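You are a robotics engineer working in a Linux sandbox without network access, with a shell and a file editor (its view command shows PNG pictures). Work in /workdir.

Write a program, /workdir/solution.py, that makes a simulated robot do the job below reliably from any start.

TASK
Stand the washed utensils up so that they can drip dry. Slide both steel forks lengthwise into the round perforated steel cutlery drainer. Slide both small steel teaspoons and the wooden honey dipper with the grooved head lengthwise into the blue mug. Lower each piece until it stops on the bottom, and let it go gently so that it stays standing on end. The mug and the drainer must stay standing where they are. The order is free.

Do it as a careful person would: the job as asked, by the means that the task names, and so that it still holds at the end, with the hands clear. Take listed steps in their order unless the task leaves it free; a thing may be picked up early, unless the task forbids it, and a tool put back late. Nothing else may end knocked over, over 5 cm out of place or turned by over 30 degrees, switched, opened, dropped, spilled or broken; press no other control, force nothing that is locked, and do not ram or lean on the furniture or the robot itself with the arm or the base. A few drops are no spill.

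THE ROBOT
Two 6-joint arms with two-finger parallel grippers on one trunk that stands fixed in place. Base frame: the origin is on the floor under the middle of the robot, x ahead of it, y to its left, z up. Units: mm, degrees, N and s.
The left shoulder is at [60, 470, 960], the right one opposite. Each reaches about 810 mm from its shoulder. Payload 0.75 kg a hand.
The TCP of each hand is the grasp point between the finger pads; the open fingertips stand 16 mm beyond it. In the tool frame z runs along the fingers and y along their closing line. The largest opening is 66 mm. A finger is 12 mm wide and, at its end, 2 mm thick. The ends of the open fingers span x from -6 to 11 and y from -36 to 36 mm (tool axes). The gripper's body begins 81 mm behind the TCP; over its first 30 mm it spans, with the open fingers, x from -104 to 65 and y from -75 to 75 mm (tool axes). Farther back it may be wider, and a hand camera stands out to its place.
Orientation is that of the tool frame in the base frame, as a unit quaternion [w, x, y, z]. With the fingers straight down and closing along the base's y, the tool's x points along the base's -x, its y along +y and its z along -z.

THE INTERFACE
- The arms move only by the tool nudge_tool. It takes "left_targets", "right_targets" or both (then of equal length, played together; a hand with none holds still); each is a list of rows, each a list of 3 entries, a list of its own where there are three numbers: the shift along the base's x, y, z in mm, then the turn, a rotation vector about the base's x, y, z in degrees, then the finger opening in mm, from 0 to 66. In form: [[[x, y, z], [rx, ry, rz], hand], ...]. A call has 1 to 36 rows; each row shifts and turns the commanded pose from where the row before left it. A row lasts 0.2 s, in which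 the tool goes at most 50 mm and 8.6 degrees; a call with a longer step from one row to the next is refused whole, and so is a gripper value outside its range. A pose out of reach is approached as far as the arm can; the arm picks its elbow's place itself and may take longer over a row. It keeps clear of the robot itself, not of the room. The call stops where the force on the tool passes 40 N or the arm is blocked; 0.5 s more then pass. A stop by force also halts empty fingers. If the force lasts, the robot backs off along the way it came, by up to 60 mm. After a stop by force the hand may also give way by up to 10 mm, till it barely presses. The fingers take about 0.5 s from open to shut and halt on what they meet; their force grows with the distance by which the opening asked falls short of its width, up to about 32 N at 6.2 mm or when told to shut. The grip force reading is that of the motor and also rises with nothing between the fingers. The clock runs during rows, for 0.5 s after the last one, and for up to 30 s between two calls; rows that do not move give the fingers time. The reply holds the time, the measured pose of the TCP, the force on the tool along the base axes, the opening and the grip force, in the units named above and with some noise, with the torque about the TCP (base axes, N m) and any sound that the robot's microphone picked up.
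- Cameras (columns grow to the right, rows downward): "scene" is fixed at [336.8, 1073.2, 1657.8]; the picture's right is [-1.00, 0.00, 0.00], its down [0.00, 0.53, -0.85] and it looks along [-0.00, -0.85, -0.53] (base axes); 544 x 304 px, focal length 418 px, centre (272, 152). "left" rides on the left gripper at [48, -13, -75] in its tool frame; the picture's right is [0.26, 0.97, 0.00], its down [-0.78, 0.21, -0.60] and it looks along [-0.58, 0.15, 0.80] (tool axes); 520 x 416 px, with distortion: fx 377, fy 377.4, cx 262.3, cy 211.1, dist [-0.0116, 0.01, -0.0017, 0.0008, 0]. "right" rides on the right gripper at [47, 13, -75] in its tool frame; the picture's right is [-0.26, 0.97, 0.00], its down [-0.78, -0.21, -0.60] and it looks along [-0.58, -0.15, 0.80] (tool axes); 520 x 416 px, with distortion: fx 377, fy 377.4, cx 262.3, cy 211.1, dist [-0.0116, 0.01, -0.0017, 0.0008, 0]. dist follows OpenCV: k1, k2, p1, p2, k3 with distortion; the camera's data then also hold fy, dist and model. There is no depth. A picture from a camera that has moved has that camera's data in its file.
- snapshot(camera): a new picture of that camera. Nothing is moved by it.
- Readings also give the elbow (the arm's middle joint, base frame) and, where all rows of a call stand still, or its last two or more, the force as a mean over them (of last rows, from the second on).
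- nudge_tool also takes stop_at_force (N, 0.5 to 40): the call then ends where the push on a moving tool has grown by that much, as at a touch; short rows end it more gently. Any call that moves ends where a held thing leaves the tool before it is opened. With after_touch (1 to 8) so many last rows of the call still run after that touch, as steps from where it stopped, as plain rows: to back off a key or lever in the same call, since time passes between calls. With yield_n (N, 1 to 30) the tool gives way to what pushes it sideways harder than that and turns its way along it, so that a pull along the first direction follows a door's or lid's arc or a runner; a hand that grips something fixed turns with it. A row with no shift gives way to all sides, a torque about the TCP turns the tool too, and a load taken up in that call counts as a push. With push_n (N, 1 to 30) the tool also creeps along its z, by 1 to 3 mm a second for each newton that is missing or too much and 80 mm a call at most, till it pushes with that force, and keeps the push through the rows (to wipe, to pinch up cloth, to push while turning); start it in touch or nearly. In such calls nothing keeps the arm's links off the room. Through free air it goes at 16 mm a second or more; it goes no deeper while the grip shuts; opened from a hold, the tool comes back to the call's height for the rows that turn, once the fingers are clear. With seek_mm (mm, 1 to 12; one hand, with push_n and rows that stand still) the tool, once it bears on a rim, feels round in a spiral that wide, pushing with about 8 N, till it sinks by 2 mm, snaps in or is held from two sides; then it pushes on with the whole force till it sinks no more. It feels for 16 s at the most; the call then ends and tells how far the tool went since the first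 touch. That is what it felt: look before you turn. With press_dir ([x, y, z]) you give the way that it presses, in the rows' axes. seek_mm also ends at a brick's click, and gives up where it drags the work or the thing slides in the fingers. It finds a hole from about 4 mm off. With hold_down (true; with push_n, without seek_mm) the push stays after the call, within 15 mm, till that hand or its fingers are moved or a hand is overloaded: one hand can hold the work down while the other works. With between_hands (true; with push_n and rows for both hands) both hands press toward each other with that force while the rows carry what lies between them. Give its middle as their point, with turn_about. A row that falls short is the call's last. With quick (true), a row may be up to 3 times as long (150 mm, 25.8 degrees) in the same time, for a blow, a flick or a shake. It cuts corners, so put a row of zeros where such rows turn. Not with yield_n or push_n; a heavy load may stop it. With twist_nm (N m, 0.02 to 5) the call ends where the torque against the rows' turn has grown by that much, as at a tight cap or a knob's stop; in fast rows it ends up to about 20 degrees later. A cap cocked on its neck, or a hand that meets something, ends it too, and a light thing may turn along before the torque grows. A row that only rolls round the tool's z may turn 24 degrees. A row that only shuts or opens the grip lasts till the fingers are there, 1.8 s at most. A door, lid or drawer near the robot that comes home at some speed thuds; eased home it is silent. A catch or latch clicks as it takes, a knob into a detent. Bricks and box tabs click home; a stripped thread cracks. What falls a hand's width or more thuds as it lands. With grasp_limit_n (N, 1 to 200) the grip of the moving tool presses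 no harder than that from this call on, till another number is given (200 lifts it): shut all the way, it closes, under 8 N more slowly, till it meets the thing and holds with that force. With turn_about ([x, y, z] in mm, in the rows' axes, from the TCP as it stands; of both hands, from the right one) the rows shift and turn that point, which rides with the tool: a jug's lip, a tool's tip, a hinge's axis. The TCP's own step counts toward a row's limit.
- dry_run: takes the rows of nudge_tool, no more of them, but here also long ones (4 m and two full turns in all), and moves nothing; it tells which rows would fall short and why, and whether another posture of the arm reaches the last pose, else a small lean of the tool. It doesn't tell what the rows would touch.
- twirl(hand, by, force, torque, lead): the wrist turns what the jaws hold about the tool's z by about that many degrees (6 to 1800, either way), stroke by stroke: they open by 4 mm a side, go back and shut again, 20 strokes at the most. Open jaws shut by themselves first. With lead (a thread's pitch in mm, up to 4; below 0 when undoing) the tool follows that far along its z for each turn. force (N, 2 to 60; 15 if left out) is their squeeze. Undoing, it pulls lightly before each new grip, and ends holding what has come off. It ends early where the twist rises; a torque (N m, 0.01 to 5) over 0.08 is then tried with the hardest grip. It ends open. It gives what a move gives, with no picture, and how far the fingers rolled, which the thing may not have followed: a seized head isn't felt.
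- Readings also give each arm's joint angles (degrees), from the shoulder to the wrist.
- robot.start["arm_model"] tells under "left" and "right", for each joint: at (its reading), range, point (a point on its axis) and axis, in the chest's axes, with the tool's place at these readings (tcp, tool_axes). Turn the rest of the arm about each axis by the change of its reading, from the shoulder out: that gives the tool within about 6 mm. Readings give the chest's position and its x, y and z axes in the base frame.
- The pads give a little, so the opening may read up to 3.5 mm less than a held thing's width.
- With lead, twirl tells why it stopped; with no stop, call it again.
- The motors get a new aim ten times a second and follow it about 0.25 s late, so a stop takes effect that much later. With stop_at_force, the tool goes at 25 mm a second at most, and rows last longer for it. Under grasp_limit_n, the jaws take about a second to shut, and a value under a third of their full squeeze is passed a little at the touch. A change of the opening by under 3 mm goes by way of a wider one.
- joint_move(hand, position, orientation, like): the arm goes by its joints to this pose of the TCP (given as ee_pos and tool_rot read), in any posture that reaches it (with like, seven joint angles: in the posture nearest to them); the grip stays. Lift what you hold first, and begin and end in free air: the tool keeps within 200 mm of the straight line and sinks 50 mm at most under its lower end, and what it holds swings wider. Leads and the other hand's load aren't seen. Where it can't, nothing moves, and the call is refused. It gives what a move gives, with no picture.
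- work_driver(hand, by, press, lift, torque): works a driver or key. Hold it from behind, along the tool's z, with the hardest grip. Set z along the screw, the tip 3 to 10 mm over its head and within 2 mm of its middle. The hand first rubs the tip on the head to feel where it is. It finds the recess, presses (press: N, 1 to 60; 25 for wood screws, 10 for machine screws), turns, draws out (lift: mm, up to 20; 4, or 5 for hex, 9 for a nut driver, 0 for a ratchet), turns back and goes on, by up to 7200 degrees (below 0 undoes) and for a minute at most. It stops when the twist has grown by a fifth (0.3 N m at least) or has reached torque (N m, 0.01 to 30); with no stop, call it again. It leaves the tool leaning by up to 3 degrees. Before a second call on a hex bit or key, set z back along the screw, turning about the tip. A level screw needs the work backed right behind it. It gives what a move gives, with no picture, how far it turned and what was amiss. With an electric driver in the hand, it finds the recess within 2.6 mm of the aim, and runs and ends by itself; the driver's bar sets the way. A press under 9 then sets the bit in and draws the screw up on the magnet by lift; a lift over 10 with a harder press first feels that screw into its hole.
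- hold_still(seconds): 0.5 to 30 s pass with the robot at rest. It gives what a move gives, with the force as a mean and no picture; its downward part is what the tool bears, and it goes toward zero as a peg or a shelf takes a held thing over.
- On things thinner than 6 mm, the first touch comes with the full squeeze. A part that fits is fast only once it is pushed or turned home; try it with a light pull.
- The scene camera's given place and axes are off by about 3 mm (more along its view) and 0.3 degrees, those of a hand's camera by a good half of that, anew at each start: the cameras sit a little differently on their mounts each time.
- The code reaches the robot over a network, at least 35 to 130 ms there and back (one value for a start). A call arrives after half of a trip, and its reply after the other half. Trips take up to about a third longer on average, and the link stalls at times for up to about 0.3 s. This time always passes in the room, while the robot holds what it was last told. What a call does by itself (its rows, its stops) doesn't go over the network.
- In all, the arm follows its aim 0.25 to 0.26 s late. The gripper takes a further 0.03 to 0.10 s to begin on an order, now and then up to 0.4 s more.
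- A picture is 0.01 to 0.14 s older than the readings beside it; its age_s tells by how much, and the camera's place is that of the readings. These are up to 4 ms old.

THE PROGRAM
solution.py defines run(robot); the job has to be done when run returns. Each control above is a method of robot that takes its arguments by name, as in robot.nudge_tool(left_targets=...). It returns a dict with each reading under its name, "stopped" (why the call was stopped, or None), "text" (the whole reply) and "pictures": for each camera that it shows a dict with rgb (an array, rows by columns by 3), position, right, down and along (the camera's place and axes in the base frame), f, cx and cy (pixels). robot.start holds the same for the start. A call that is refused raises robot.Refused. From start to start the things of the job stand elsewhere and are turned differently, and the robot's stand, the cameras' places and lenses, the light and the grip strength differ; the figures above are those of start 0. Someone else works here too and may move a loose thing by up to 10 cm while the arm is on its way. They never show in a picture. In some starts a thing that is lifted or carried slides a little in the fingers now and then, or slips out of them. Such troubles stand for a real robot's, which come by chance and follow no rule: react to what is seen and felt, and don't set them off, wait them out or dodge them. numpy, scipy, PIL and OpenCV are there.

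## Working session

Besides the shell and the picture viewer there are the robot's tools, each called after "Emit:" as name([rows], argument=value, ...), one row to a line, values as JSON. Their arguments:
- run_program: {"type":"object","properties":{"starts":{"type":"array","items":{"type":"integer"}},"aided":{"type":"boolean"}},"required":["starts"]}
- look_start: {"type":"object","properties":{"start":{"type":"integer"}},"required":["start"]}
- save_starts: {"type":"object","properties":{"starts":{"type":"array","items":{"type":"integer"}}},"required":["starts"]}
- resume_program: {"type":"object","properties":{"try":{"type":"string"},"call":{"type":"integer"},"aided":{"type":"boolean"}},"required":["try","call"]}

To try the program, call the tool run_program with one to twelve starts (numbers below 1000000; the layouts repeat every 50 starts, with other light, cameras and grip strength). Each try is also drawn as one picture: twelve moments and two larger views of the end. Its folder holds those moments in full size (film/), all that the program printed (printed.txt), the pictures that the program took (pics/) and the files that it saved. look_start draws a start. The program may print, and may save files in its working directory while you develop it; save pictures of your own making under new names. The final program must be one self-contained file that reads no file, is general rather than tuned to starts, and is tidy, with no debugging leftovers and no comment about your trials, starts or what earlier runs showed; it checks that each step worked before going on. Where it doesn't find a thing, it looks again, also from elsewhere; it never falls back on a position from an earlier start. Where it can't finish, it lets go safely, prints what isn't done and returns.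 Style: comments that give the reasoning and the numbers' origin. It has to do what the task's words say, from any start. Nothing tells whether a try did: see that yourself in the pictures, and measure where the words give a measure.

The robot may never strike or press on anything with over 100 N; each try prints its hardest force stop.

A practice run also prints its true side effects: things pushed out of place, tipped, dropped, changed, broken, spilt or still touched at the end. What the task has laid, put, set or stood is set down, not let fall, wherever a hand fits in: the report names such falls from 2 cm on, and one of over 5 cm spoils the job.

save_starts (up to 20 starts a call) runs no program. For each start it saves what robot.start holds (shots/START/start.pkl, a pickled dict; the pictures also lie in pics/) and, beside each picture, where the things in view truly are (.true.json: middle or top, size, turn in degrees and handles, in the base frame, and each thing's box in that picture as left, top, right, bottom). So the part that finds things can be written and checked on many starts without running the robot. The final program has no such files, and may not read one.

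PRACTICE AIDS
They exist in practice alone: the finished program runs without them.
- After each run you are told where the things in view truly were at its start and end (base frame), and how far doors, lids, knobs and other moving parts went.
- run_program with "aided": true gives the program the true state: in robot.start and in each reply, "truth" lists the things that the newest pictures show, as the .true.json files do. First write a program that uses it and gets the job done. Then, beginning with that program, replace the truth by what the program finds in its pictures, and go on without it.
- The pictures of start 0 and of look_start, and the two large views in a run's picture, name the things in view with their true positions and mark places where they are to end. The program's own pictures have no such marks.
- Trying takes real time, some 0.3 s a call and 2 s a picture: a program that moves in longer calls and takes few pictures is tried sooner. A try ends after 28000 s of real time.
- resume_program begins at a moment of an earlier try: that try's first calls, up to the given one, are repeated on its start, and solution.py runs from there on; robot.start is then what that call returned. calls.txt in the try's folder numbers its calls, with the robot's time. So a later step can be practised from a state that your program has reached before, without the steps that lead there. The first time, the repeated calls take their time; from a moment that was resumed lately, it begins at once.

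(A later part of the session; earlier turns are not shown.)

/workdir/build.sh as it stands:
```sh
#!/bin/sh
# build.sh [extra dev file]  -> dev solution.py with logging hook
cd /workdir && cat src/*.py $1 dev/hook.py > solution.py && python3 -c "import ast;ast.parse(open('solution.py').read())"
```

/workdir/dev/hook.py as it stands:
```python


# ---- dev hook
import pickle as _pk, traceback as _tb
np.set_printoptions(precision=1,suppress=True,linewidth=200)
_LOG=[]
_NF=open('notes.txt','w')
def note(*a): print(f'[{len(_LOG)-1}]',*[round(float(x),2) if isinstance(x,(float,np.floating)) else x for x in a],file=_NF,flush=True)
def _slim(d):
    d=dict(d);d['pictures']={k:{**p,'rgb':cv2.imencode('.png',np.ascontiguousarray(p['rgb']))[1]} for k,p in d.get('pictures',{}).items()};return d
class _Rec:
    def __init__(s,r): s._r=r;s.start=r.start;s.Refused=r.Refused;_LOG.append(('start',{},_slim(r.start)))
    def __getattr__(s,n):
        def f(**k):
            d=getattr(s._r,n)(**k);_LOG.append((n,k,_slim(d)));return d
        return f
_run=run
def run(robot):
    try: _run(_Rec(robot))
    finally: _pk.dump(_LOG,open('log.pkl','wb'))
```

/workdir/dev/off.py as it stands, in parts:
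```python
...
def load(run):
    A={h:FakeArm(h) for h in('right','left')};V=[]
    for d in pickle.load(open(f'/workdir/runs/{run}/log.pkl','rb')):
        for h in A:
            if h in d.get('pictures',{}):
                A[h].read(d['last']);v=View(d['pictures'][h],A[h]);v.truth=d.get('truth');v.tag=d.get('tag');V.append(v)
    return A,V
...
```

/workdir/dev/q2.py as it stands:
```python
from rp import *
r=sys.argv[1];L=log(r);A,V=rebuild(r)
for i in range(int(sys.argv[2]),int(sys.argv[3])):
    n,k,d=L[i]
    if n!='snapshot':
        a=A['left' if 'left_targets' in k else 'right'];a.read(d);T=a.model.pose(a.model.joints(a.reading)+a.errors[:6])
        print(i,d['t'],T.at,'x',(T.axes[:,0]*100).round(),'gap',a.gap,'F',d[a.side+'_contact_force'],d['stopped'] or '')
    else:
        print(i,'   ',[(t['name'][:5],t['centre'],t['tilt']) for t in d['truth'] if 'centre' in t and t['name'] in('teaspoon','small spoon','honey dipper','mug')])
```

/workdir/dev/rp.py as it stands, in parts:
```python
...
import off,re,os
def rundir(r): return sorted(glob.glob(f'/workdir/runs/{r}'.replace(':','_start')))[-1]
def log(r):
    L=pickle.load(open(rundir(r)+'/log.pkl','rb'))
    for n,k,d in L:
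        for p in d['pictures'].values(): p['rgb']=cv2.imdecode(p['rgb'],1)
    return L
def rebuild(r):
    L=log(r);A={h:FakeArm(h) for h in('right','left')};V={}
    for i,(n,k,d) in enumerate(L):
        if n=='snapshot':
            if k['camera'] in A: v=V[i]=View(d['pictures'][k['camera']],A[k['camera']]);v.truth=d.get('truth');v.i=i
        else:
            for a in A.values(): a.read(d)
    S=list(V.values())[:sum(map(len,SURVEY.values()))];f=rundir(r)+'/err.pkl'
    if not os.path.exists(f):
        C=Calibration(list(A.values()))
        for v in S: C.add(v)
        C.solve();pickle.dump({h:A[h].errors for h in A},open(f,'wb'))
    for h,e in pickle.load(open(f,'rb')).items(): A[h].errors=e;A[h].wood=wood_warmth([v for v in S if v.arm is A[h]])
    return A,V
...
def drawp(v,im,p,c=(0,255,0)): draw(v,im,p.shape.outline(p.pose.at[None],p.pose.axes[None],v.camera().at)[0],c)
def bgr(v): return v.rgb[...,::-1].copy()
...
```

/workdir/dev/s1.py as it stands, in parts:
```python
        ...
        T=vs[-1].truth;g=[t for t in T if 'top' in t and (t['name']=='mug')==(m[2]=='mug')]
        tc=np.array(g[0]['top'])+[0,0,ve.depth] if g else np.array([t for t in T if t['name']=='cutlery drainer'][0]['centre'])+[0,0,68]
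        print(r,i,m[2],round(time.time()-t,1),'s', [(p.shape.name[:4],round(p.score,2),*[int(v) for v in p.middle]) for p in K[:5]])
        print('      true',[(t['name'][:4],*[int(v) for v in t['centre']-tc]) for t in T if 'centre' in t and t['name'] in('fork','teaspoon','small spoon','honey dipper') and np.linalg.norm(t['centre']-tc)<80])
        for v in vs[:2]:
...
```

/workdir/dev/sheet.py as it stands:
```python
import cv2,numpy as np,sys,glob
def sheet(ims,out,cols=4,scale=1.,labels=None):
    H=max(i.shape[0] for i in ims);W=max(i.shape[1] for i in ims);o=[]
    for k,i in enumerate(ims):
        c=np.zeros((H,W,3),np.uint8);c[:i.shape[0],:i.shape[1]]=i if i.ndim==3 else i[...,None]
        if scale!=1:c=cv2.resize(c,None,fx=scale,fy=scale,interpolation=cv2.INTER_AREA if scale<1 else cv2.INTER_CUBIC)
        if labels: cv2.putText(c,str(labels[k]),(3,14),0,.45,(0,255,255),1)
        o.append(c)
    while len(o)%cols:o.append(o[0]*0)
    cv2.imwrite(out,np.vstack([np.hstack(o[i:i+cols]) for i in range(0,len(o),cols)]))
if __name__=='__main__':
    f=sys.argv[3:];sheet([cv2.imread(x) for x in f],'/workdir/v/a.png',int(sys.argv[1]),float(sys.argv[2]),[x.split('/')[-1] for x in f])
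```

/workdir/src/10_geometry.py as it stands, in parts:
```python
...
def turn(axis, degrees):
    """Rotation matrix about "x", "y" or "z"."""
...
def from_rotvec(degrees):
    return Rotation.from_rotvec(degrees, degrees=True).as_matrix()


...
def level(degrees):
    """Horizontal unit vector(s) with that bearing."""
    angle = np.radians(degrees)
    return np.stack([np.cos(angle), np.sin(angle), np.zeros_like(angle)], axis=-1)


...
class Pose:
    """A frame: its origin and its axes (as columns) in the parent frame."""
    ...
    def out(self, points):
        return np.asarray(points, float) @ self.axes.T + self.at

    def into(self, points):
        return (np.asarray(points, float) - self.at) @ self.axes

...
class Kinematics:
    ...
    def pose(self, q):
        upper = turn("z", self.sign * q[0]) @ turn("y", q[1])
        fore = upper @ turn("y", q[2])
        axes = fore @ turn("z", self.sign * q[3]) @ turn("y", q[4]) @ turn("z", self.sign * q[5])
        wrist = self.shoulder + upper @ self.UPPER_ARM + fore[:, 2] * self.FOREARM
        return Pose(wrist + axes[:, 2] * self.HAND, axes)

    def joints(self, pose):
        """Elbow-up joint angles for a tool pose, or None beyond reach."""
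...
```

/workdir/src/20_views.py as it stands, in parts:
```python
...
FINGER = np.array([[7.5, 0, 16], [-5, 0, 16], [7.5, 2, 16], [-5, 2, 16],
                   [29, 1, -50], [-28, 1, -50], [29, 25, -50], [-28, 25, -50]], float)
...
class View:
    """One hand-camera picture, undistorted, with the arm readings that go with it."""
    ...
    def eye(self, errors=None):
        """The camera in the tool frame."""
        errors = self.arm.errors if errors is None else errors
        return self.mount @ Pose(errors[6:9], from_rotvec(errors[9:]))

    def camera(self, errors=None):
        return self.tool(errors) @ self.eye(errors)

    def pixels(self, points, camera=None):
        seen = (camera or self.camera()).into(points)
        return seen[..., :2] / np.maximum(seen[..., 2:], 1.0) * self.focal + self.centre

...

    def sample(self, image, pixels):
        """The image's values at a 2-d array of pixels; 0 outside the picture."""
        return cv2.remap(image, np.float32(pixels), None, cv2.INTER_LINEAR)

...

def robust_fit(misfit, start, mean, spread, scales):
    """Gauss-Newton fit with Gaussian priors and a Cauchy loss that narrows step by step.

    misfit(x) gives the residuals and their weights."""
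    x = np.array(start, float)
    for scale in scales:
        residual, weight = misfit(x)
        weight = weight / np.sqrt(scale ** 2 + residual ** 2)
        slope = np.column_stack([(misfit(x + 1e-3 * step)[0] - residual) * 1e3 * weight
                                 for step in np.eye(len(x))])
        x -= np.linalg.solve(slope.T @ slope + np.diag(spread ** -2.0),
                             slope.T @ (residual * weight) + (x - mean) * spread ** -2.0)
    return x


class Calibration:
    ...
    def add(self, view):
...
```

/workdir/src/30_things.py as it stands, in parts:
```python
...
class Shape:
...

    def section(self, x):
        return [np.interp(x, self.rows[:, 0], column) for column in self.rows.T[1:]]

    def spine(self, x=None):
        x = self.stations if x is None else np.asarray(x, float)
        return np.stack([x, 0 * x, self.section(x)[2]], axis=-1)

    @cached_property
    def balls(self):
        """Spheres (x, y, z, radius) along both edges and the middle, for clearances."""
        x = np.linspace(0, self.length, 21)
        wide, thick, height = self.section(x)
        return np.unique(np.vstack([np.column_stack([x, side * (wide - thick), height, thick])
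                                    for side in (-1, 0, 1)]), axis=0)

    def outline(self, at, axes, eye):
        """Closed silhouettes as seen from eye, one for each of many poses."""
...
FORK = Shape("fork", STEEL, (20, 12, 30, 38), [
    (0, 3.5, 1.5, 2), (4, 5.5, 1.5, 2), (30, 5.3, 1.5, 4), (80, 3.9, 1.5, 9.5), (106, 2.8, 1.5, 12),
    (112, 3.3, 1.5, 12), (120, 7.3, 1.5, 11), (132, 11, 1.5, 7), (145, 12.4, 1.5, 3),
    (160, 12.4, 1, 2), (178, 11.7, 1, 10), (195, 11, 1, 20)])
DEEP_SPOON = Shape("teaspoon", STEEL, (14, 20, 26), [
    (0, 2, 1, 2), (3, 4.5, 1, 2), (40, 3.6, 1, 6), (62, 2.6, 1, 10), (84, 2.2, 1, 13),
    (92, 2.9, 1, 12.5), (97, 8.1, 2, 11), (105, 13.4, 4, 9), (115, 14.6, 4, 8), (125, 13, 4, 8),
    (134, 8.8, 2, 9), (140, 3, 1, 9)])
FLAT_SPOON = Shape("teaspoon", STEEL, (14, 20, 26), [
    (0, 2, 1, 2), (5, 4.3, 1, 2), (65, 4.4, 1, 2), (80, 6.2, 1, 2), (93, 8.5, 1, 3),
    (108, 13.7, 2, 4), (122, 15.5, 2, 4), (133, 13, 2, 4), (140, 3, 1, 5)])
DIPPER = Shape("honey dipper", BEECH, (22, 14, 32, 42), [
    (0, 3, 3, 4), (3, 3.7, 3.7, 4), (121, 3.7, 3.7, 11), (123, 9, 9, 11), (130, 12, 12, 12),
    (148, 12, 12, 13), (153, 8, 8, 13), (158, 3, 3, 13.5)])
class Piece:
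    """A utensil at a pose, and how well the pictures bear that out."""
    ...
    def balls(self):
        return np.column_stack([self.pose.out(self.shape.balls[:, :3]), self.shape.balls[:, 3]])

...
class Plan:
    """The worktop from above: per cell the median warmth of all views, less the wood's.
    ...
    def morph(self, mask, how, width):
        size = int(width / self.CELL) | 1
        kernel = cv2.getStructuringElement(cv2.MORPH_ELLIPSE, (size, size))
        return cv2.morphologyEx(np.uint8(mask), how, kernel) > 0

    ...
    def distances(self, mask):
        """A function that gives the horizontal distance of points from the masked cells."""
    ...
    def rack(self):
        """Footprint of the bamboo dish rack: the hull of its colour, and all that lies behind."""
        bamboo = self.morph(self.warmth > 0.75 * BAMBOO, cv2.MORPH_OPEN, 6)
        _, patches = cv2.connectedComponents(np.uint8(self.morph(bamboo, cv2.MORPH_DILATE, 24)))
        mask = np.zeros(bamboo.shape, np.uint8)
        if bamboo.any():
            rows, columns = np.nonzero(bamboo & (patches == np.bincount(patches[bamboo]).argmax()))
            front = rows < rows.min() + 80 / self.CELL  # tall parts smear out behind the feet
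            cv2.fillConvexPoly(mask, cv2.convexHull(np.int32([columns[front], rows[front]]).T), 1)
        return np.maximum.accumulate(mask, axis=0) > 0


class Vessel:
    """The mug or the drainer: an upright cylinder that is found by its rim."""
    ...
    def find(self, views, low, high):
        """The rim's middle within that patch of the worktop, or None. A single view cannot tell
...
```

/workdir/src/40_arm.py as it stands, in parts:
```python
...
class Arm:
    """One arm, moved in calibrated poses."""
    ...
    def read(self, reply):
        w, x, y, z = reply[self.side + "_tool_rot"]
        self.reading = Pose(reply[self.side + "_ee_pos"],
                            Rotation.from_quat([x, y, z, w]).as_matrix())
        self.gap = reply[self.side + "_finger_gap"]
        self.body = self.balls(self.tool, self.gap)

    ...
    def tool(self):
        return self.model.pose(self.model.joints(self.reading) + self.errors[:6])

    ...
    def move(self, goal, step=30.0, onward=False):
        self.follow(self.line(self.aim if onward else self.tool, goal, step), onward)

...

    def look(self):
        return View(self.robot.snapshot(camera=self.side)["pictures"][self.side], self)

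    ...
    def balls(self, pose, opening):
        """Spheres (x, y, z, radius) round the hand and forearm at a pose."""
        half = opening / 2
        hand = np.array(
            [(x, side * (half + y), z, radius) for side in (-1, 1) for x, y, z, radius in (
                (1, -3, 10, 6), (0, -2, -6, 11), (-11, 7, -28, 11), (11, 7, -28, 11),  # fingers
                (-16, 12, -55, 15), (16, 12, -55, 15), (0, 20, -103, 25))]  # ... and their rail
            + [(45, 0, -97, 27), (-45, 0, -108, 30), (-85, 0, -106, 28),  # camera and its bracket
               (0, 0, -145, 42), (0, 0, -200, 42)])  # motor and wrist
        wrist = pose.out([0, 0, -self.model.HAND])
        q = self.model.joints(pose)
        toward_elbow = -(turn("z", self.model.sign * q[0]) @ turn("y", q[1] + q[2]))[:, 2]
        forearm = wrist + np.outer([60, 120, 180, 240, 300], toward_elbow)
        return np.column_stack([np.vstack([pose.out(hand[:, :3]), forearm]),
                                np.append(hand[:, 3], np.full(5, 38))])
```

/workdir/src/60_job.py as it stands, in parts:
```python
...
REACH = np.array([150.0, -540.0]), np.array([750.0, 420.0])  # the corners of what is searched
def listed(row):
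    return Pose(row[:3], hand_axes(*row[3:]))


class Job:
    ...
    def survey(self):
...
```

```bash
cd /workdir && cat > dev/ev.py <<'E'
"events seen in the truth of aided runs: things that move, and in-hand changes"
from rp import *
N=('fork','teaspoon','small spoon','honey dipper','mug','cutlery drainer')
for r in sorted(glob.glob('/workdir/runs/'+sys.argv[1].replace(':','_start')+'*' * (':' not in sys.argv[1]))):
    r=r[14:];A,V=rebuild(r);L=pickle.load(open(rundir(r)+'/log.pkl','rb'));print(r);K={};rel=None
    for i,(n,k,d) in enumerate(L):
        if n!='snapshot':
            for a in A.values(): a.read(d);a.T=a.model.pose(a.model.joints(a.reading)+a.errors[:6])
            t=d['t']
            if d.get('stopped'): print('  ',i,t,d['stopped'][:130])
            if d.get('sound'): print('  ',i,'SOUND',d['sound'])
        H=[a for a in A.values() if a.gap<11.5]
        if not H: rel=None
        U=[u for u in d.get('truth') or [] if 'centre' in u];held=None
        if H:
            C=[(np.linalg.norm(H[0].T.into(u['centre'])-[-65,0,10]),j) for j,u in enumerate(U) if u['name'] in N[:4]]
            if C and min(C)[0]<45: held=U[min(C)[1]]
        for u in U:
            c=np.array(u['centre']);kn=K.setdefault(u['name'],[]);dist=min([np.linalg.norm(c-x) for x in kn]+[999])
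            if u is held:
                p=H[0].T.into(c)
                if rel is not None and np.linalg.norm(p-rel[0])>2 and np.linalg.norm(c-H[0].T.at-rel[1])>2 and (np.linalg.norm(H[0].T.axes-rel[2])<.2 or np.linalg.norm(p-rel[0])>14): print('  ',i,t,'in hand',u['name'],rel[0],'->',p,'gap',H[0].gap)
                rel=p,c-H[0].T.at,H[0].T.axes
            elif dist>3.5:
                if len(kn)>=(2 if u['name']=='fork' else 1) and u['name']!='drinking glass' and (len(sys.argv)>2 or u['name'] not in N[:4] or c[2]<950): print('  ',i,t,'MOVED',u['name'],round(dist),c,u['yaw'],u['tilt'],'hands',[round(np.linalg.norm(a.reading.at-c)) for a in A.values()])
                kn.append(c)
E
python3 dev/ev.py 013:6 all | cut -c1-150; python3 dev/ev.py 013:10 all | cut -c1-150; for s in 6 10; do  grep "stance\|sink\|inspected" runs/013_start$s/notes.txt | tail -12| cut -c1-170; done
```

```text
013_start6
   56 87.8 in hand fork [-72.1  -5.9   6.6] -> [-68.   -4.7  40.3] gap 10.8
   58 91.6 in hand fork [-68.   -4.7  40.3] -> [-64.   -2.2  54.3] gap 10.8
   59 91.6 MOVED fork 283 [ 503. -349. 1152.] -124.0 79 hands [80, 732]
   74 111.6 MOVED fork 254 [ 589. -169.  995.] 59.0 110 hands [82, 624]
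   93 133.7 in hand fork [-66.7  -4.8   8.2] -> [-62.2  -5.   40.5] gap 10.0
   95 137.4 MOVED fork 36 [ 523. -319. 1157.] 57.0 105 hands [82, 709]
   95 137.4 MOVED honey dipper 22 [ 441. -277.  909.] -167.0 86 hands [338, 699]
   97 139.7 MOVED fork 44 [ 615. -134.  992.] -121.0 73 hands [243, 608]
   98 139.7 in hand fork [-58.7  -1.6  46.2] -> [-61.   -1.8  41.3] gap 10.0
   99 141.1 MOVED fork 4 [ 613. -134.  989.] -114.0 70 hands [228, 608]
   99 141.1 in hand fork [-61.   -1.8  41.3] -> [-62.2  -2.3  37.2] gap 10.0
   101 143.5 in hand fork [-63.2  -1.8  36.4] -> [-63.8  -1.3  33.7] gap 10.0
   102 144.9 in hand fork [-63.8  -1.3  33.7] -> [-64.7  -1.5  29.3] gap 10.0
   103 146.5 in hand fork [-64.7  -1.5  29.3] -> [-65.4  -1.4  26.1] gap 10.0
   105 151.1 in hand fork [-65.5  -1.5  26.4] -> [-66.2  -1.2  23.4] gap 10.0
   106 152.5 in hand fork [-66.2  -1.2  23.4] -> [-66.6  -2.   14.6] gap 10.0
   107 153.5 in hand fork [-66.6  -2.   14.6] -> [-66.1  -1.7  11.1] gap 10.0
   109 155.5 in hand fork [-66.7  -1.7   9.4] -> [-65.7  -1.7   6.5] gap 10.0
   112 158.5 in hand fork [-65.8  -2.5   5.6] -> [-65.7  -2.4   3.3] gap 10.0
   112 158.5 MOVED cutlery drainer 5 [ 564. -226.  968.] -68.0 0 hands [92, 669]
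   119 165.0 MOVED fork 54 [ 555. -210.  985.] -112.0 60 hands [68, 647]
   167 231.3 MOVED small spoon 355 [ 369. -163.  975.] 58.0 167 hands [325, 55]
   215 293.0 MOVED teaspoon 335 [ 340. -166.  970.] 104.0 66 hands [320, 50]
   265 366.7 MOVED fork 4 [ 558. -212.  984.] -112.0 60 hands [126, 657]
   293 407.3 MOVED honey dipper 167 [ 372. -136.  984.] 53.0 166 hands [60, 537]
013_start10
   58 93.4 in hand fork [-80.2   1.4   7.5] -> [-71.5   5.   18. ] gap 10.6
   76 114.8 MOVED fork 257 [ 584. -246.  993.] 170.0 70 hands [86, 687]
   111 170.5 stopped in row 8 (right hand): the force on the tool passed its limit at 40 N (the readings are from after the stop); the commande
   113 171.9 MOVED fork 19 [ 570. -238.  983.] 171.0 59 hands [152, 677]
   113 171.9 MOVED fork 21 [ 579. -219.  987.] 151.0 62 hands [142, 663]
   113 171.9 MOVED nylon fork 13 [ 660. -209.  994.] 2.0 24 hands [146, 691]
   153 237.1 MOVED black plate 7 [ 468.  -36. 1168.] -79.0 95 hands [412, 177]
   153 237.1 MOVED deep bowl 4 [ 570.  -16. 1158.] -76.0 63 hands [480, 276]
   153 237.1 MOVED bamboo dish rack 4 [ 600.  -10. 1021.] -79.0 0 hands [522, 321]
   153 237.1 MOVED flowered plate 4 [ 617.   -7. 1183.] -76.0 83 hands [515, 326]
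   175 261.0 MOVED small spoon 372 [ 280. -172.  975.] -6.0 167 hands [307, 56]
   219 316.0 MOVED teaspoon 303 [ 307. -152.  970.] 131.0 66 hands [325, 54]
   276 400.4 in hand honey dipper [-55.5   4.6   6.5] -> [-52.3   2.9   8.8] gap 10.7
   277 401.7 MOVED honey dipper 193 [ 308. -136.  977.] -98.0 150 hands [65, 533]
[143] stance -40 0 12 [ 9.6 -8.1  0. ] 11.11 468.44 17.45 19.91
[164] sink [12.  10.4  7.9  5.3  2.6  0.3 -2.2 -2.6 -3. ] [ 1.1  0.7 -3. ]
[172] inspected mug 1 [array([ 22.4, -15.2, -26.8])]
[185] sink [10.5  8.4  5.4  3.7  0.8 -1.1 -1.1 -1. ] [ 0.9  0.3 -1. ]
[190] stance -80 -16 26 [-10.5   8.    0. ] 12.2 10.27 1.9 9.61
[213] sink, no touch [20.1 17.4 13.8 10.2  8.6  7.4  3.9  2.2 -0.5 -2.4 -4.2 -4.4]
[220] inspected mug 1 [array([ 22.4, -15.2, -26.8]), array([ -4.6, -17.5, -32.6])]
[227] inspected mug 3 [array([ 22.4, -15.2, -26.8]), array([ -4.6, -17.5, -32.6])]
[261] sink [10.7  8.9  6.6  4.4  1.2  1.1  1.4] [ 0.8 -0.1  1.4]
[266] stance 10 8 14 [9.9 6.3 0. ] 6.42 -3.96 10.43 44.12
[289] sink [12.1 10.2  7.5  5.5  2.6 -0.2 -2.3 -4.2 -6.1 -6.2 -6.4] [-0.8  1.4 -6.4]
[301] inspected mug 3 [array([ 22.4, -15.2, -26.8]), array([ -4.6, -17.5, -32.6]), array([ 28.1,  10.1, -19.9])]
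[152] stance -100 0 12 [ -2.2 -12.4   0. ] 11.11 488.5 17.45 27.25
[172] sink [11.4  9.   6.4  4.4  2.2  0.6 -3.1 -3.2 -3.1] [-2.   1.9 -3.1]
[180] inspected mug 1 [array([ -7. , -25.7, -22.8])]
[191] sink [10.3  8.1  6.3  3.3  1.1  0.1 -0.1] [ 0.5  1.3 -0.1]
[196] stance -40 16 24 [ 0.7 11.1  0. ] 11.85 8.89 12.3 24.64
[216] sink [11.9  8.5  6.2  4.3  2.  -3.1 -3.4 -3.4 -3.9] [-0.5  1.1 -3.9]
[224] inspected mug 1 [array([ -7. , -25.7, -22.8]), array([ 19.9,  -4.6, -27.6])]
[233] inspected mug 3 [array([ -7. , -25.7, -22.8]), array([ 19.9,  -4.6, -27.6])]
[246] sink [11.   8.5  6.1  3.4  1.2 -0.9 -2.4 -2.4 -2.4] [ 0.4 -0.5 -2.4]
[251] stance 0 16 28 [-17.3   9.    0. ] 8.96 -3.29 7.0 50.05
[273] sink [12.4 10.5  7.7  4.9  2.1 -0.4 -2.6 -3.6 -3.9 -4.2] [ 1.1 -1.4 -4.2]
[285] inspected mug 3 [array([ -7. , -25.7, -22.8]), array([ 19.9,  -4.6, -27.6]), array([ 19.4,   7.2, -26.3])]
```

```bash
cd /workdir
python3 - <<'E'
import sys;sys.path.insert(0,'dev')
from rp import *
for r in ('012:0','012:1','012:2','012:3','013:5','013:7','013:10','013:6'):
    L=pickle.load(open(rundir(r)+'/log.pkl','rb'));o=[]
    for i,(n,k,d) in enumerate(L):
        for h in('right','left'):
            if h+'_targets' in k and k[h+'_targets'][0][2]==0 and len(k[h+'_targets'])==3 and not np.any(k[h+'_targets'][0][0]): o.append((i,d[h+'_finger_gap'],d[h+'_gripper_force']))
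    print(r,o)
L=pickle.load(open(rundir('013:10')+'/log.pkl','rb'))
for i in list(range(108,116))+list(range(132,141))+[152,153]:
    n,k,d=L[i]
    for h in('right','left'):
        if h+'_targets' in k: print(i,h,d['t'],len(k[h+'_targets']),d[h+'_ee_pos'],d[h+'_contact_force'],d[h+'_joint angles'])
E
python3 dev/rp.py 013:6 4 0.7 55-61 92-98
```

```text
012:0 [(51, 10.6, 32.0), (92, 10.6, 32.0), (133, 6.6, 32.0), (178, 0.0, 25.0), (225, 8.4, 31.8)]
012:1 [(51, 10.5, 32.0), (94, 10.5, 31.8), (136, 6.7, 31.8), (183, 8.0, 31.8), (227, 8.4, 32.2)]
012:2 [(52, 10.7, 31.9), (93, 9.6, 32.2), (131, 6.5, 32.4), (178, 8.1, 31.9), (225, 8.3, 32.6)]
012:3 [(51, 10.5, 31.4), (95, 10.5, 30.9), (137, 6.8, 30.6), (183, 1.7, 30.9), (227, 8.5, 31.0)]
013:5 [(54, 10.5, 28.6)]
013:7 [(54, 9.6, 29.3), (98, 10.7, 29.2)]
013:10 [(54, 10.6, 32.8), (96, 10.6, 32.9), (149, 8.3, 32.8), (193, 8.2, 33.3), (248, 6.7, 32.0)]
013:6 [(54, 10.8, 20.6), (91, 10.0, 19.8), (140, 8.6, 20.1), (187, 8.4, 20.0), (263, 7.0, 20.5)]
108 right 164.2 4 [603.2, -200.7, 1197.3] [17.6, 14.7, 8.3] [37.2, 18.9, 0.0, 62.0, -49.5, 48.5, -132.5]
109 right 165.5 4 [603.6, -201.3, 1180.0] [18.0, 14.3, 5.6] [37.2, 18.3, 0.0, 66.2, -52.4, 46.1, -129.1]
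110 right 168.5 12 [602.1, -197.8, 1129.9] [16.2, 12.1, 17.3] [37.0, 17.2, 0.0, 78.4, -63.6, 37.6, -110.0]
111 right 170.5 8 [600.6, -200.2, 1126.2] [-2.4, -2.1, -2.3] [36.8, 16.6, 0.0, 80.4, -66.1, 36.3, -105.8]
113 right 171.9 3 [600.7, -200.5, 1126.6] [-0.6, -0.3, 0.3] [36.8, 16.6, 0.0, 80.3, -65.9, 36.4, -106.3]
114 right 173.1 3 [602.5, -201.8, 1175.0] [1.0, 0.2, -7.9] [36.9, 16.5, 0.0, 71.8, -58.1, 40.9, -116.7]
115 right 181.2 36 [294.8, -254.4, 1145.6] [-7.0, -10.2, -10.2] [56.4, -2.4, 0.0, 79.8, -24.0, 110.2, -1.2]
132 right 203.8 7 [322.6, -108.4, 1193.2] [-5.2, -10.1, -8.3] [51.5, -11.3, 0.0, 90.8, 7.4, 50.7, 141.9]
134 right 214.3 11 [300.8, -412.1, 1164.6] [-4.1, 2.5, -4.1] [-7.5, -22.6, 0.0, 96.5, 27.3, 103.4, 97.6]
135 left 218.5 18 [275.2, -128.5, 1095.1] [-11.9, 22.9, -10.4] [62.5, 33.4, 0.0, 46.6, 29.0, 61.7, 113.1]
137 left 221.6 11 [352.6, 126.3, 967.1] [7.3, -8.9, 1.5] [49.5, 19.2, 0.0, 81.7, 0.1, 78.5, 137.2]
139 left 223.2 5 [356.7, 127.0, 941.1] [0.3, -2.3, 6.0] [48.9, 19.9, 0.0, 85.7, 0.6, 72.6, 137.0]
153 left 237.1 9 [296.6, -25.9, 1123.2] [0.6, -1.0, -5.6] [55.8, 10.5, 0.0, 78.4, 32.8, 50.3, 133.6]
```

View /workdir/v/a.png

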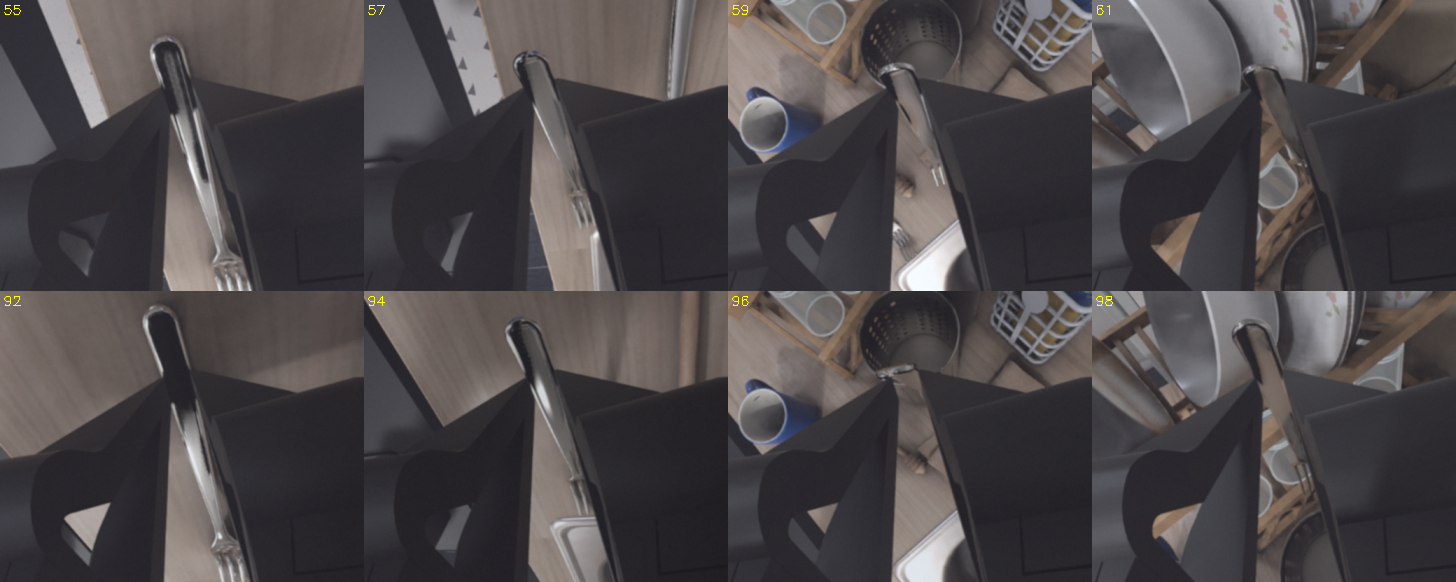

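```bash
cd /workdir && python3 dev/rp.py 013:10 5 0.55 57-62 74 81 99-112 && python3 dev/q2.py 013:10 0 0; python3 - <<'E'
import sys;sys.path.insert(0,'/workdir/dev')
from rp import *
L=pickle.load(open(rundir('013:10')+'/log.pkl','rb'));last=None
for i,(n,k,d) in enumerate(L):
    x=[t['centre'] for t in d.get('truth',[]) if t['name'] in('black plate',)]
    if x and (x!=last or 100<i<160): print(i,x,end=' ');last=x
print()
for i in range(103,112): print(i,[(t['name'][:4],t['centre'],t['tilt']) for t in L[i][2]['truth'] if t['name'] in('fork','cutlery drainer') and 'centre' in t])
E
```

```text
0 [[469.0, -29.0, 1168.0]] 101 [[469.0, -29.0, 1168.0]] 102 [[469.0, -29.0, 1168.0]] 103 [[469.0, -29.0, 1168.0]] 104 [[469.0, -29.0, 1168.0]] 105 [[469.0, -29.0, 1168.0]] 106 [[469.0, -29.0, 1168.0]] 107 [[469.0, -29.0, 1168.0]] 108 [[469.0, -29.0, 1168.0]] 115 [[469.0, -29.0, 1168.0]] 116 [[469.0, -29.0, 1168.0]] 117 [[469.0, -29.0, 1168.0]] 118 [[469.0, -29.0, 1168.0]] 119 [[469.0, -29.0, 1168.0]] 120 [[469.0, -29.0, 1168.0]] 121 [[469.0, -29.0, 1168.0]] 122 [[469.0, -29.0, 1168.0]] 123 [[469.0, -29.0, 1168.0]] 124 [[469.0, -29.0, 1168.0]] 125 [[469.0, -29.0, 1168.0]] 126 [[469.0, -29.0, 1168.0]] 127 [[469.0, -29.0, 1168.0]] 128 [[469.0, -29.0, 1168.0]] 129 [[469.0, -29.0, 1168.0]] 130 [[469.0, -29.0, 1168.0]] 131 [[469.0, -29.0, 1168.0]] 132 [[469.0, -29.0, 1168.0]] 133 [[469.0, -29.0, 1168.0]] 134 [[469.0, -29.0, 1168.0]] 135 [[469.0, -29.0, 1168.0]] 136 [[469.0, -29.0, 1168.0]] 137 [[469.0, -29.0, 1168.0]] 138 [[469.0, -29.0, 1168.0]] 139 [[469.0, -29.0, 1168.0]] 140 [[469.0, -29.0, 1168.0]] 141 [[469.0, -29.0, 1168.0]] 142 [[469.0, -29.0, 1168.0]] 143 [[469.0, -29.0, 1168.0]] 144 [[469.0, -29.0, 1168.0]] 145 [[469.0, -29.0, 1168.0]] 146 [[469.0, -29.0, 1168.0]] 147 [[469.0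, -29.0, 1168.0]] 148 [[469.0, -29.0, 1168.0]] 149 [[469.0, -29.0, 1168.0]] 150 [[469.0, -29.0, 1168.0]] 151 [[469.0, -29.0, 1168.0]] 152 [[469.0, -29.0, 1168.0]] 153 [[468.0, -36.0, 1168.0]] 154 [[468.0, -36.0, 1168.0]] 155 [[468.0, -36.0, 1168.0]] 156 [[468.0, -36.0, 1168.0]] 157 [[468.0, -36.0, 1168.0]] 158 [[468.0, -36.0, 1168.0]] 159 [[468.0, -36.0, 1168.0]] 
103 [('fork', [584.0, -246.0, 993.0], 70), ('fork', [586.0, -216.0, 1165.0], 68)]
104 [('fork', [584.0, -246.0, 993.0], 70), ('fork', [586.0, -216.0, 1165.0], 68)]
105 [('fork', [584.0, -246.0, 993.0], 70), ('fork', [588.0, -214.0, 1146.0], 69)]
106 [('fork', [584.0, -246.0, 993.0], 70), ('fork', [586.0, -214.0, 1138.0], 69)]
107 [('fork', [584.0, -246.0, 993.0], 70), ('fork', [585.0, -216.0, 1129.0], 69), ('cutl', [560.0, -229.0, 967.0], 0)]
108 [('fork', [584.0, -246.0, 993.0], 70), ('fork', [585.0, -214.0, 1116.0], 69), ('cutl', [560.0, -229.0, 967.0], 0)]
109 [('fork', [584.0, -246.0, 993.0], 70), ('fork', [585.0, -216.0, 1099.0], 69), ('cutl', [560.0, -229.0, 967.0], 0)]
110 [('fork', [584.0, -246.0, 993.0], 70), ('fork', [586.0, -209.0, 1049.0], 70), ('cutl', [560.0, -229.0, 967.0], 0)]
111 [('fork', [584.0, -246.0, 993.0], 70), ('fork', [586.0, -210.0, 1046.0], 71), ('cutl', [560.0, -229.0, 967.0], 0)]
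```

View /workdir/v/a.png

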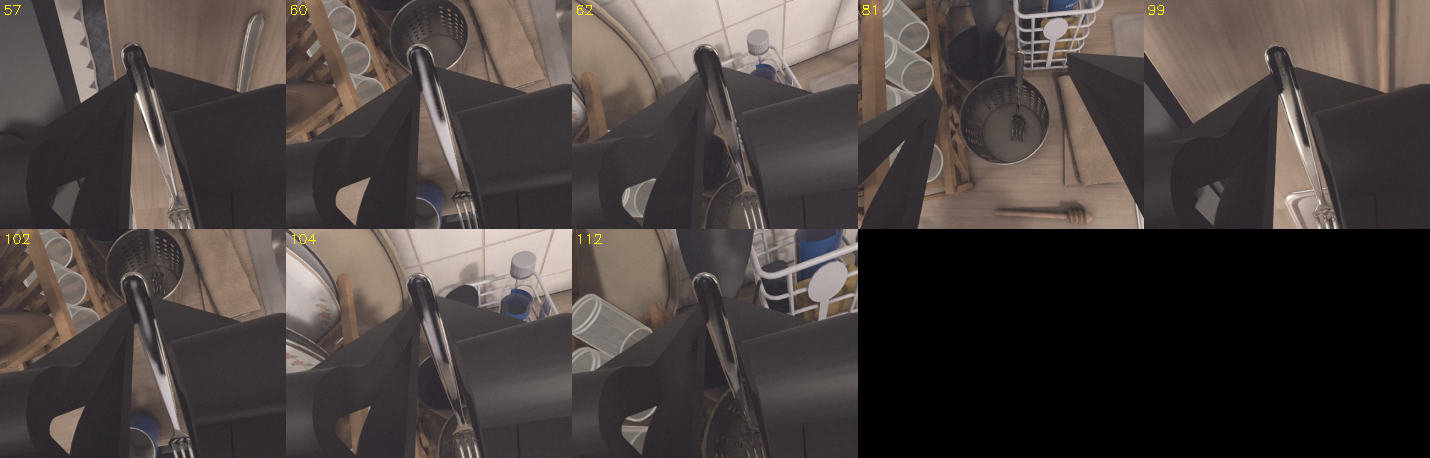

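```bash
cd /workdir; cat > dev/r1.py <<'E'
from rp import *
import off
off.note=lambda*a:0
r=sys.argv[1];A,V=rebuild(r);L=pickle.load(open(rundir(r)+'/log.pkl','rb'));S=list(V.values())[:18]
m=Vessel('mug',38,95,88,[]);d=Vessel('d',57,135,132,[]);m.rim=m.find(S,*REACH);d.rim=d.find(S[:9],*REACH)
P=Plan(S,*REACH,[m,d]);col=np.ma.median(np.ma.stack([np.ma.array(v.sample(v.rgb,v.pixels(P.points)),mask=np.repeat(v.sample(v.free,v.pixels(P.points))[...,None]<1,3,2)) for v in S]),axis=0).filled(0)
im=cv2.resize(np.uint8(col)[...,::-1],None,fx=2,fy=2);px=lambda p:np.int32((np.array(p)[...,:2]-REACH[0])[...,::-1])
cs,_=cv2.findContours(np.uint8(P.rack()),0,1);cv2.drawContours(im,[c*2 for c in cs],-1,(0,255,0),1)
t=[t for v in S for t in v.truth if t['name']=='bamboo dish rack'][0];print(t)
cv2.polylines(im,[px([t['centre']+a*124*level(t['yaw'])+b*173.5*level(t['yaw']+90) for a,b in((1,1),(1,-1),(-1,-1),(-1,1))])],True,(0,0,255),1)
for i in map(int,sys.argv[2:]):
    n,k,dd=L[i];h='left' if 'left_targets' in k else 'right';a=A[h];a.read(dd);C=a.reading;ps=[C]
    for s,w,g in k[h+'_targets'][::-1]: C=Pose(C.at-s,from_rotvec(w).T@C.axes);ps.append(C)
    for C in ps[1:]:
        T=a.model.pose(a.model.joints(C)+a.errors[:6]);B=Arm.balls(a,T,a.gap);g=P.distances(P.rack())(B[:,:3])-B[:,3];print(i,T.at,a.model.joints(C),g.min().round(),B[g.argmin()])
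        for b in B[12:20]: cv2.circle(im,tuple(px(b).tolist()),int(b[3]),(255,200,0),1)
cv2.imwrite('/workdir/v/a.png',im[:,200:850])
E
python3 dev/r1.py 013:10 111 153 | awk 'NR<3||NR>9'; ls runs/013_start10/film
```

```text
{'name': 'bamboo dish rack', 'centre': [601.0, -6.0, 1021.0], 'size': [248.0, 347.0, 243.0], 'yaw': -80.0, 'tilt': 0, 'foot_top_z': [900.0, 1142.0]}
111 [ 602.4 -212.  1120.6] [  36.9   16.5   80.6  -66.2   36.4 -105.6] 17.0 [ 507.9 -188.4 1162.5   25. ]
153 [ 294.5  -22.  1122.1] [ 55.8  10.4  78.5  32.8  50.3 133.7] 72.0 [ 317.4   56.9 1188.8   25. ]
153 [ 303.    -3.8 1103.1] [ 54.5  10.8  78.7  28.6  54.8 134.3] 62.0 [ 326.    67.3 1177.9   25. ]
153 [ 311.3   14.8 1082.5] [ 53.4  11.5  79.   24.4  59.  134.8] 53.0 [ 334.3   77.1 1164.8   25. ]
153 [ 319.8   33.  1063.6] [ 52.5  12.4  78.9  20.2  63.  135.3] 45.0 [ 342.6   86.  1152.2   25. ]
153 [ 328.6   50.9 1045.4] [ 51.7  13.7  78.7  16.   66.8 135.9] 36.0 [ 351.1   94.  1139.3   25. ]
153 [ 337.4   68.9 1026.9] [ 51.1  15.2  78.5  11.7  70.3 136.5] 29.0 [ 359.6  101.6 1125.    25. ]
153 [ 346.    87.1 1007.8] [ 50.5  17.   78.4   7.5  73.5 137.2] 24.0 [ 368.2  108.9 1108.9   25. ]
153 [354.7 105.4 988.7] [ 50.   19.   78.3   3.4  76.4 138. ] 22.0 [ 376.8  115.9 1091.6   25. ]
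153 [364.2 126.6 969.6] [ 49.2  21.4  78.2  -0.9  79.6 139.2] 20.0 [ 361.4  122.7 1169.5   42. ]
00_0s.png
01_19s.png
02_46s.png
03_80s.png
04_99s.png
05_131s.png
06_155s.png
07_194s.png
08_239s.png
09_283s.png
10_350s.png
11_411s.png
```

View /workdir/v/a.png

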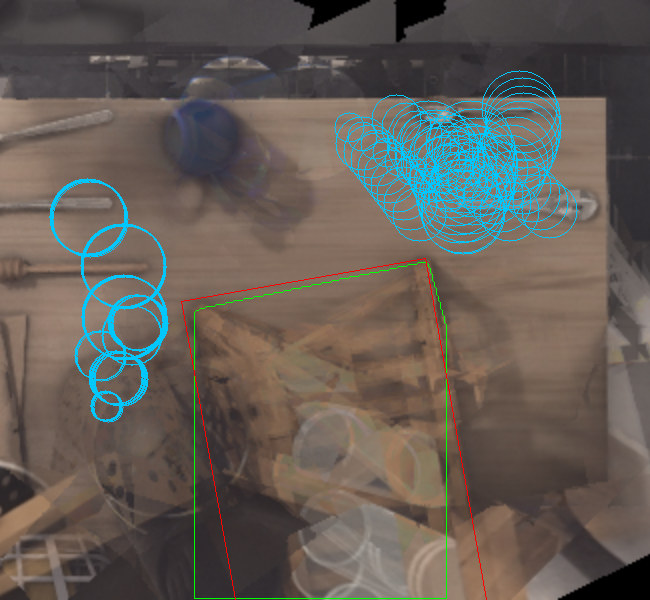

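```bash
cd /workdir && cat > dev/x1.py <<'E'


def run(robot):
    job=Job(robot);job.survey();R,Lf=job.right,job.left
    Lf.move(listed((290,230,1170,-90,35,0)))
    R.opening=8
    for h in (0,-90,90,-45):
        R.move(listed((290,-90,1080,h,0,0)));Lf.look()
    R.opening=66
    R.move(listed((290,-90,1080,-90,0,0)));Lf.look()
    R.opening=24
    R.move(listed((300,-60,1120,-90,-80,0)));Lf.look()
E
./build.sh dev/x1.py
```

```text
(no output)
```

Emit:
run_program(starts=[2], aided=true)

```text
start 2: the program ran to its end; ended at 98 s after 52 calls; force stops 0; side effects: none; picture: runs/014_start2/film.png
truly, at the start (base frame, mm): fork middle [395.0, -230.0, 911.0], turned -90.0 degrees; fork middle [449.0, -172.0, 911.0], turned -81.0 degrees; teaspoon middle [389.0, 245.0, 907.0], turned -101.0 degrees; small spoon middle [459.0, 284.0, 902.0], turned 0.0 degrees; honey dipper middle [519.0, -178.0, 909.0], turned 0.0 degrees; mug middle [425.0, -5.0, 947.0], turned 168.0 degrees; black plate middle [569.0, 71.0, 1168.0], turned -80.0 degrees; drinking glass middle [605.0, -3.0, 1034.0], turned -89.0 degrees; drinking glass middle [641.0, 163.0, 1034.0], turned -10.0 degrees; deep bowl middle [670.0, 88.0, 1158.0], turned -77.0 degrees; drinking glass middle [673.0, 9.0, 1034.0], turned -69.0 degrees; cutlery drainer middle [660.0, -129.0, 967.0], turned -72.0 degrees; bamboo dish rack middle [701.0, 94.0, 1021.0], turned -80.0 degrees; flowered plate middle [717.0, 97.0, 1183.0], turned -77.0 degrees
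truly, at the end (base frame, mm): fork middle [395.0, -230.0, 911.0], turned -90.0 degrees; fork middle [449.0, -172.0, 911.0], turned -81.0 degrees; teaspoon middle [389.0, 245.0, 907.0], turned -101.0 degrees; mug top [443.0, -9.0, 907.0], turned 168.0 degrees; small spoon middle [459.0, 284.0, 902.0], turned 0.0 degrees; honey dipper middle [519.0, -178.0, 909.0], turned 0.0 degrees; mug middle [425.0, -5.0, 947.0], turned 168.0 degrees; black plate middle [569.0, 71.0, 1168.0], turned -80.0 degrees; drinking glass middle [605.0, -3.0, 1034.0], turned -89.0 degrees; drinking glass middle [673.0, 9.0, 1034.0], turned -69.0 degrees; cutlery drainer middle [660.0, -129.0, 967.0], turned -72.0 degrees; deep bowl middle [670.0, 88.0, 1158.0], turned -77.0 degrees; bamboo dish rack middle [701.0, 94.0, 1021.0], turned -80.0 degrees; flowered plate middle [717.0, 97.0, 1183.0], turned -77.0 degrees
```

```bash
cd /workdir && cat > dev/h1.py <<'E'
from rp import *
r='014:2';A,V=rebuild(r);L=pickle.load(open(rundir(r)+'/log.pkl','rb'));ims=[]
for i in sorted(V)[18:]:
    v=V[i];a=A['right'];a.read(L[i-1][2]);T=a.model.pose(a.model.joints(a.reading)+a.errors[:6]);im=np.uint8(255*(bgr(v)/255.)**.55)
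    im=cv2.resize(im,None,fx=1.5,fy=1.5)
    for b in Arm.balls(a,T,a.gap):
        z=v.camera().into(b[:3])[2];cv2.circle(im,tuple(np.int32(v.pixels(b[:3])*1.5).tolist()),int(1.5*377*b[3]/z),(0,255,0),1)
    c=int(v.pixels(T.out([0,0,-100]))[0]*1.5);ims.append(im[:470,max(0,c-200):c+200])
sheet(ims,'/workdir/v/a.png',3,1)
E
python3 dev/h1.py
```

```text
(no output)
```

View /workdir/v/a.png

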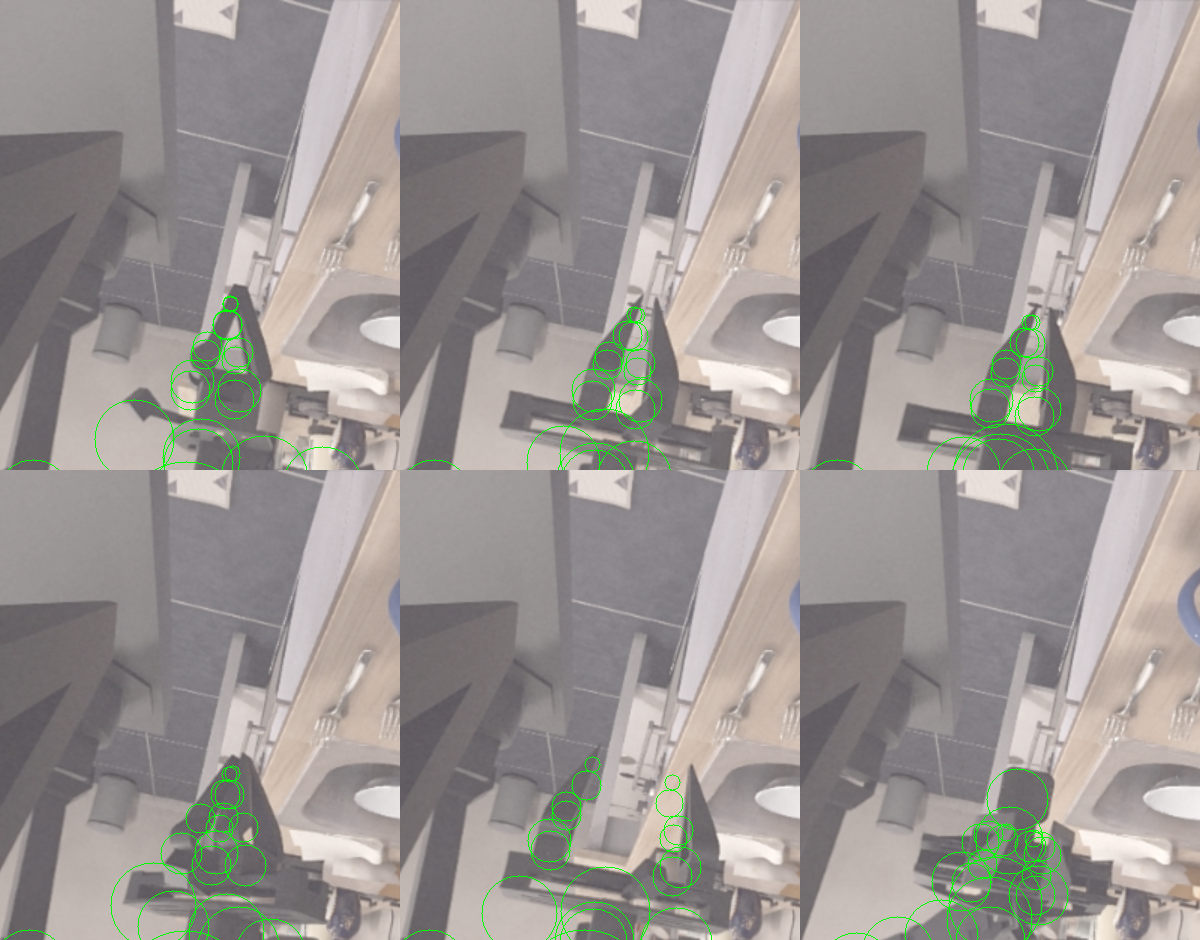

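```bash
cd /workdir; python3 - <<'E'
s=open('src/40_arm.py').read()
a=s.index('        hand = np.array(');b=s.index('        wrist = pose.out([0, 0, -self')
s=s[:a]+'''        fingers = np.add([(1, -3, 10, 6), (0, -2, -6, 11), (-11, 7, -28, 11), (11, 7, -28, 11),
                          (-16, 12, -55, 15), (16, 12, -55, 15)], [0, opening / 2, 0, 0])
        half = np.vstack([fingers, (-9, 62, -93, 17), (9, 62, -93, 17), (0, 28, -95, 24)])  # rail
        hand = np.vstack([half, half * [1, -1, 1, 1],
                          (45, 0, -97, 27), (-45, 0, -108, 30), (-85, 0, -106, 28),  # camera mounts
                          (0, 0, -145, 42), (0, 0, -200, 42)])  # motor and wrist
'''+s[b:]
s=s.replace("        half = opening / 2\n","")
s=s.replace('''    def look(self):
        return View(''','''    def look(self, kind=View):
        return kind(''')
open('src/40_arm.py','w').write(s)
s=open('src/20_views.py').read()
a=s.index('    @cached_property\n    def free');b=s.index('    def sample')
s=s[:a]+'''    def mask(self, sides, margin):
        """0 on those fingers and at the picture's border, else 1."""
        mask = np.zeros(self.rgb.shape[:2], np.uint8)
        mask[1:-1, 1:-1] = 1
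        for side in sides:
            corners = (FINGER + [0, self.gap / 2, 0]) * [1, side, 1]
            cv2.fillConvexPoly(mask, cv2.convexHull(np.int32(self.pixels(corners, self.eye()))), 0)
        return np.float32(cv2.erode(mask, np.ones((2 * margin + 1,) * 2, np.uint8)))

    @cached_property
    def free(self):
        return self.mask((-1, 1), 4)

'''+s[b:]
s=s.replace('''def robust_fit(''','''class GripView(View):
    """A picture of what is held, in tool axes. Only the finger on the camera's side hides it."""

    def camera(self, errors=None):
        return self.eye(errors)

    @cached_property
    def free(self):
        return self.mask([np.sign(self.mount.at[1])], 2)


def robust_fit(''')
open('src/20_views.py','w').write(s)
s=open('src/30_things.py').read()
s=s.replace("        return np.maximum.accumulate(mask, axis=0) > 0","        # The upper rails overhang the feet by about 10 mm.\n        return self.morph(np.maximum.accumulate(mask, axis=0), cv2.MORPH_DILATE, 20)")
open('src/30_things.py','w').write(s)
E
cat > dev/g1.py <<'E'
from rp import *
import off,copy
def held_views(r):
    A,V=rebuild(r);f=rundir(r)+'/notes.txt';txt=open(f if os.path.exists(f) else rundir(r)+'/printed.txt').read();out=[]
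    G=[(int(m[1]),m[2],int(m[3]),int(m[4]),int(m[5])) for m in re.finditer(r'\[(\d+)\] grasp ([a-z ]+) (\d+) (-?\d+) (-?\d+)',txt)]
    for i,v in V.items():
        if 1<v.gap<12:
            _,n,x,tilt,roll=[g for g in G if g[0]<i][-1]
            if 'spoon' in n: n=min([t for t in v.truth if 'spoon' in t['name'] and 'centre' in t],key=lambda t:np.linalg.norm(t['centre']-v.tool().at))['name']
            sh={'fork':FORK,'teaspoon':DEEP_SPOON,'small spoon':FLAT_SPOON,'honey dipper':DIPPER}[n]
            v.__class__=GripView;v.n=n;v.r=r;v.x=x;v.piece=Piece(sh,Pose([x,0,16],turn('y',180)));out.append(v)
    return out
if __name__=='__main__':
    ims=[];lab=[]
    for v in held_views('013:6')[:20:2]:
        im=bgr(v);im[v.free<1]//=2;im[v.free<1,2]+=40;drawp(v,im,v.piece);ims.append(im[30:,130:390]);lab.append(v.i)
    sheet(ims,'/workdir/v/a.png',5,1,lab)
E
python3 dev/g1.py
```

```text
(no output)
```

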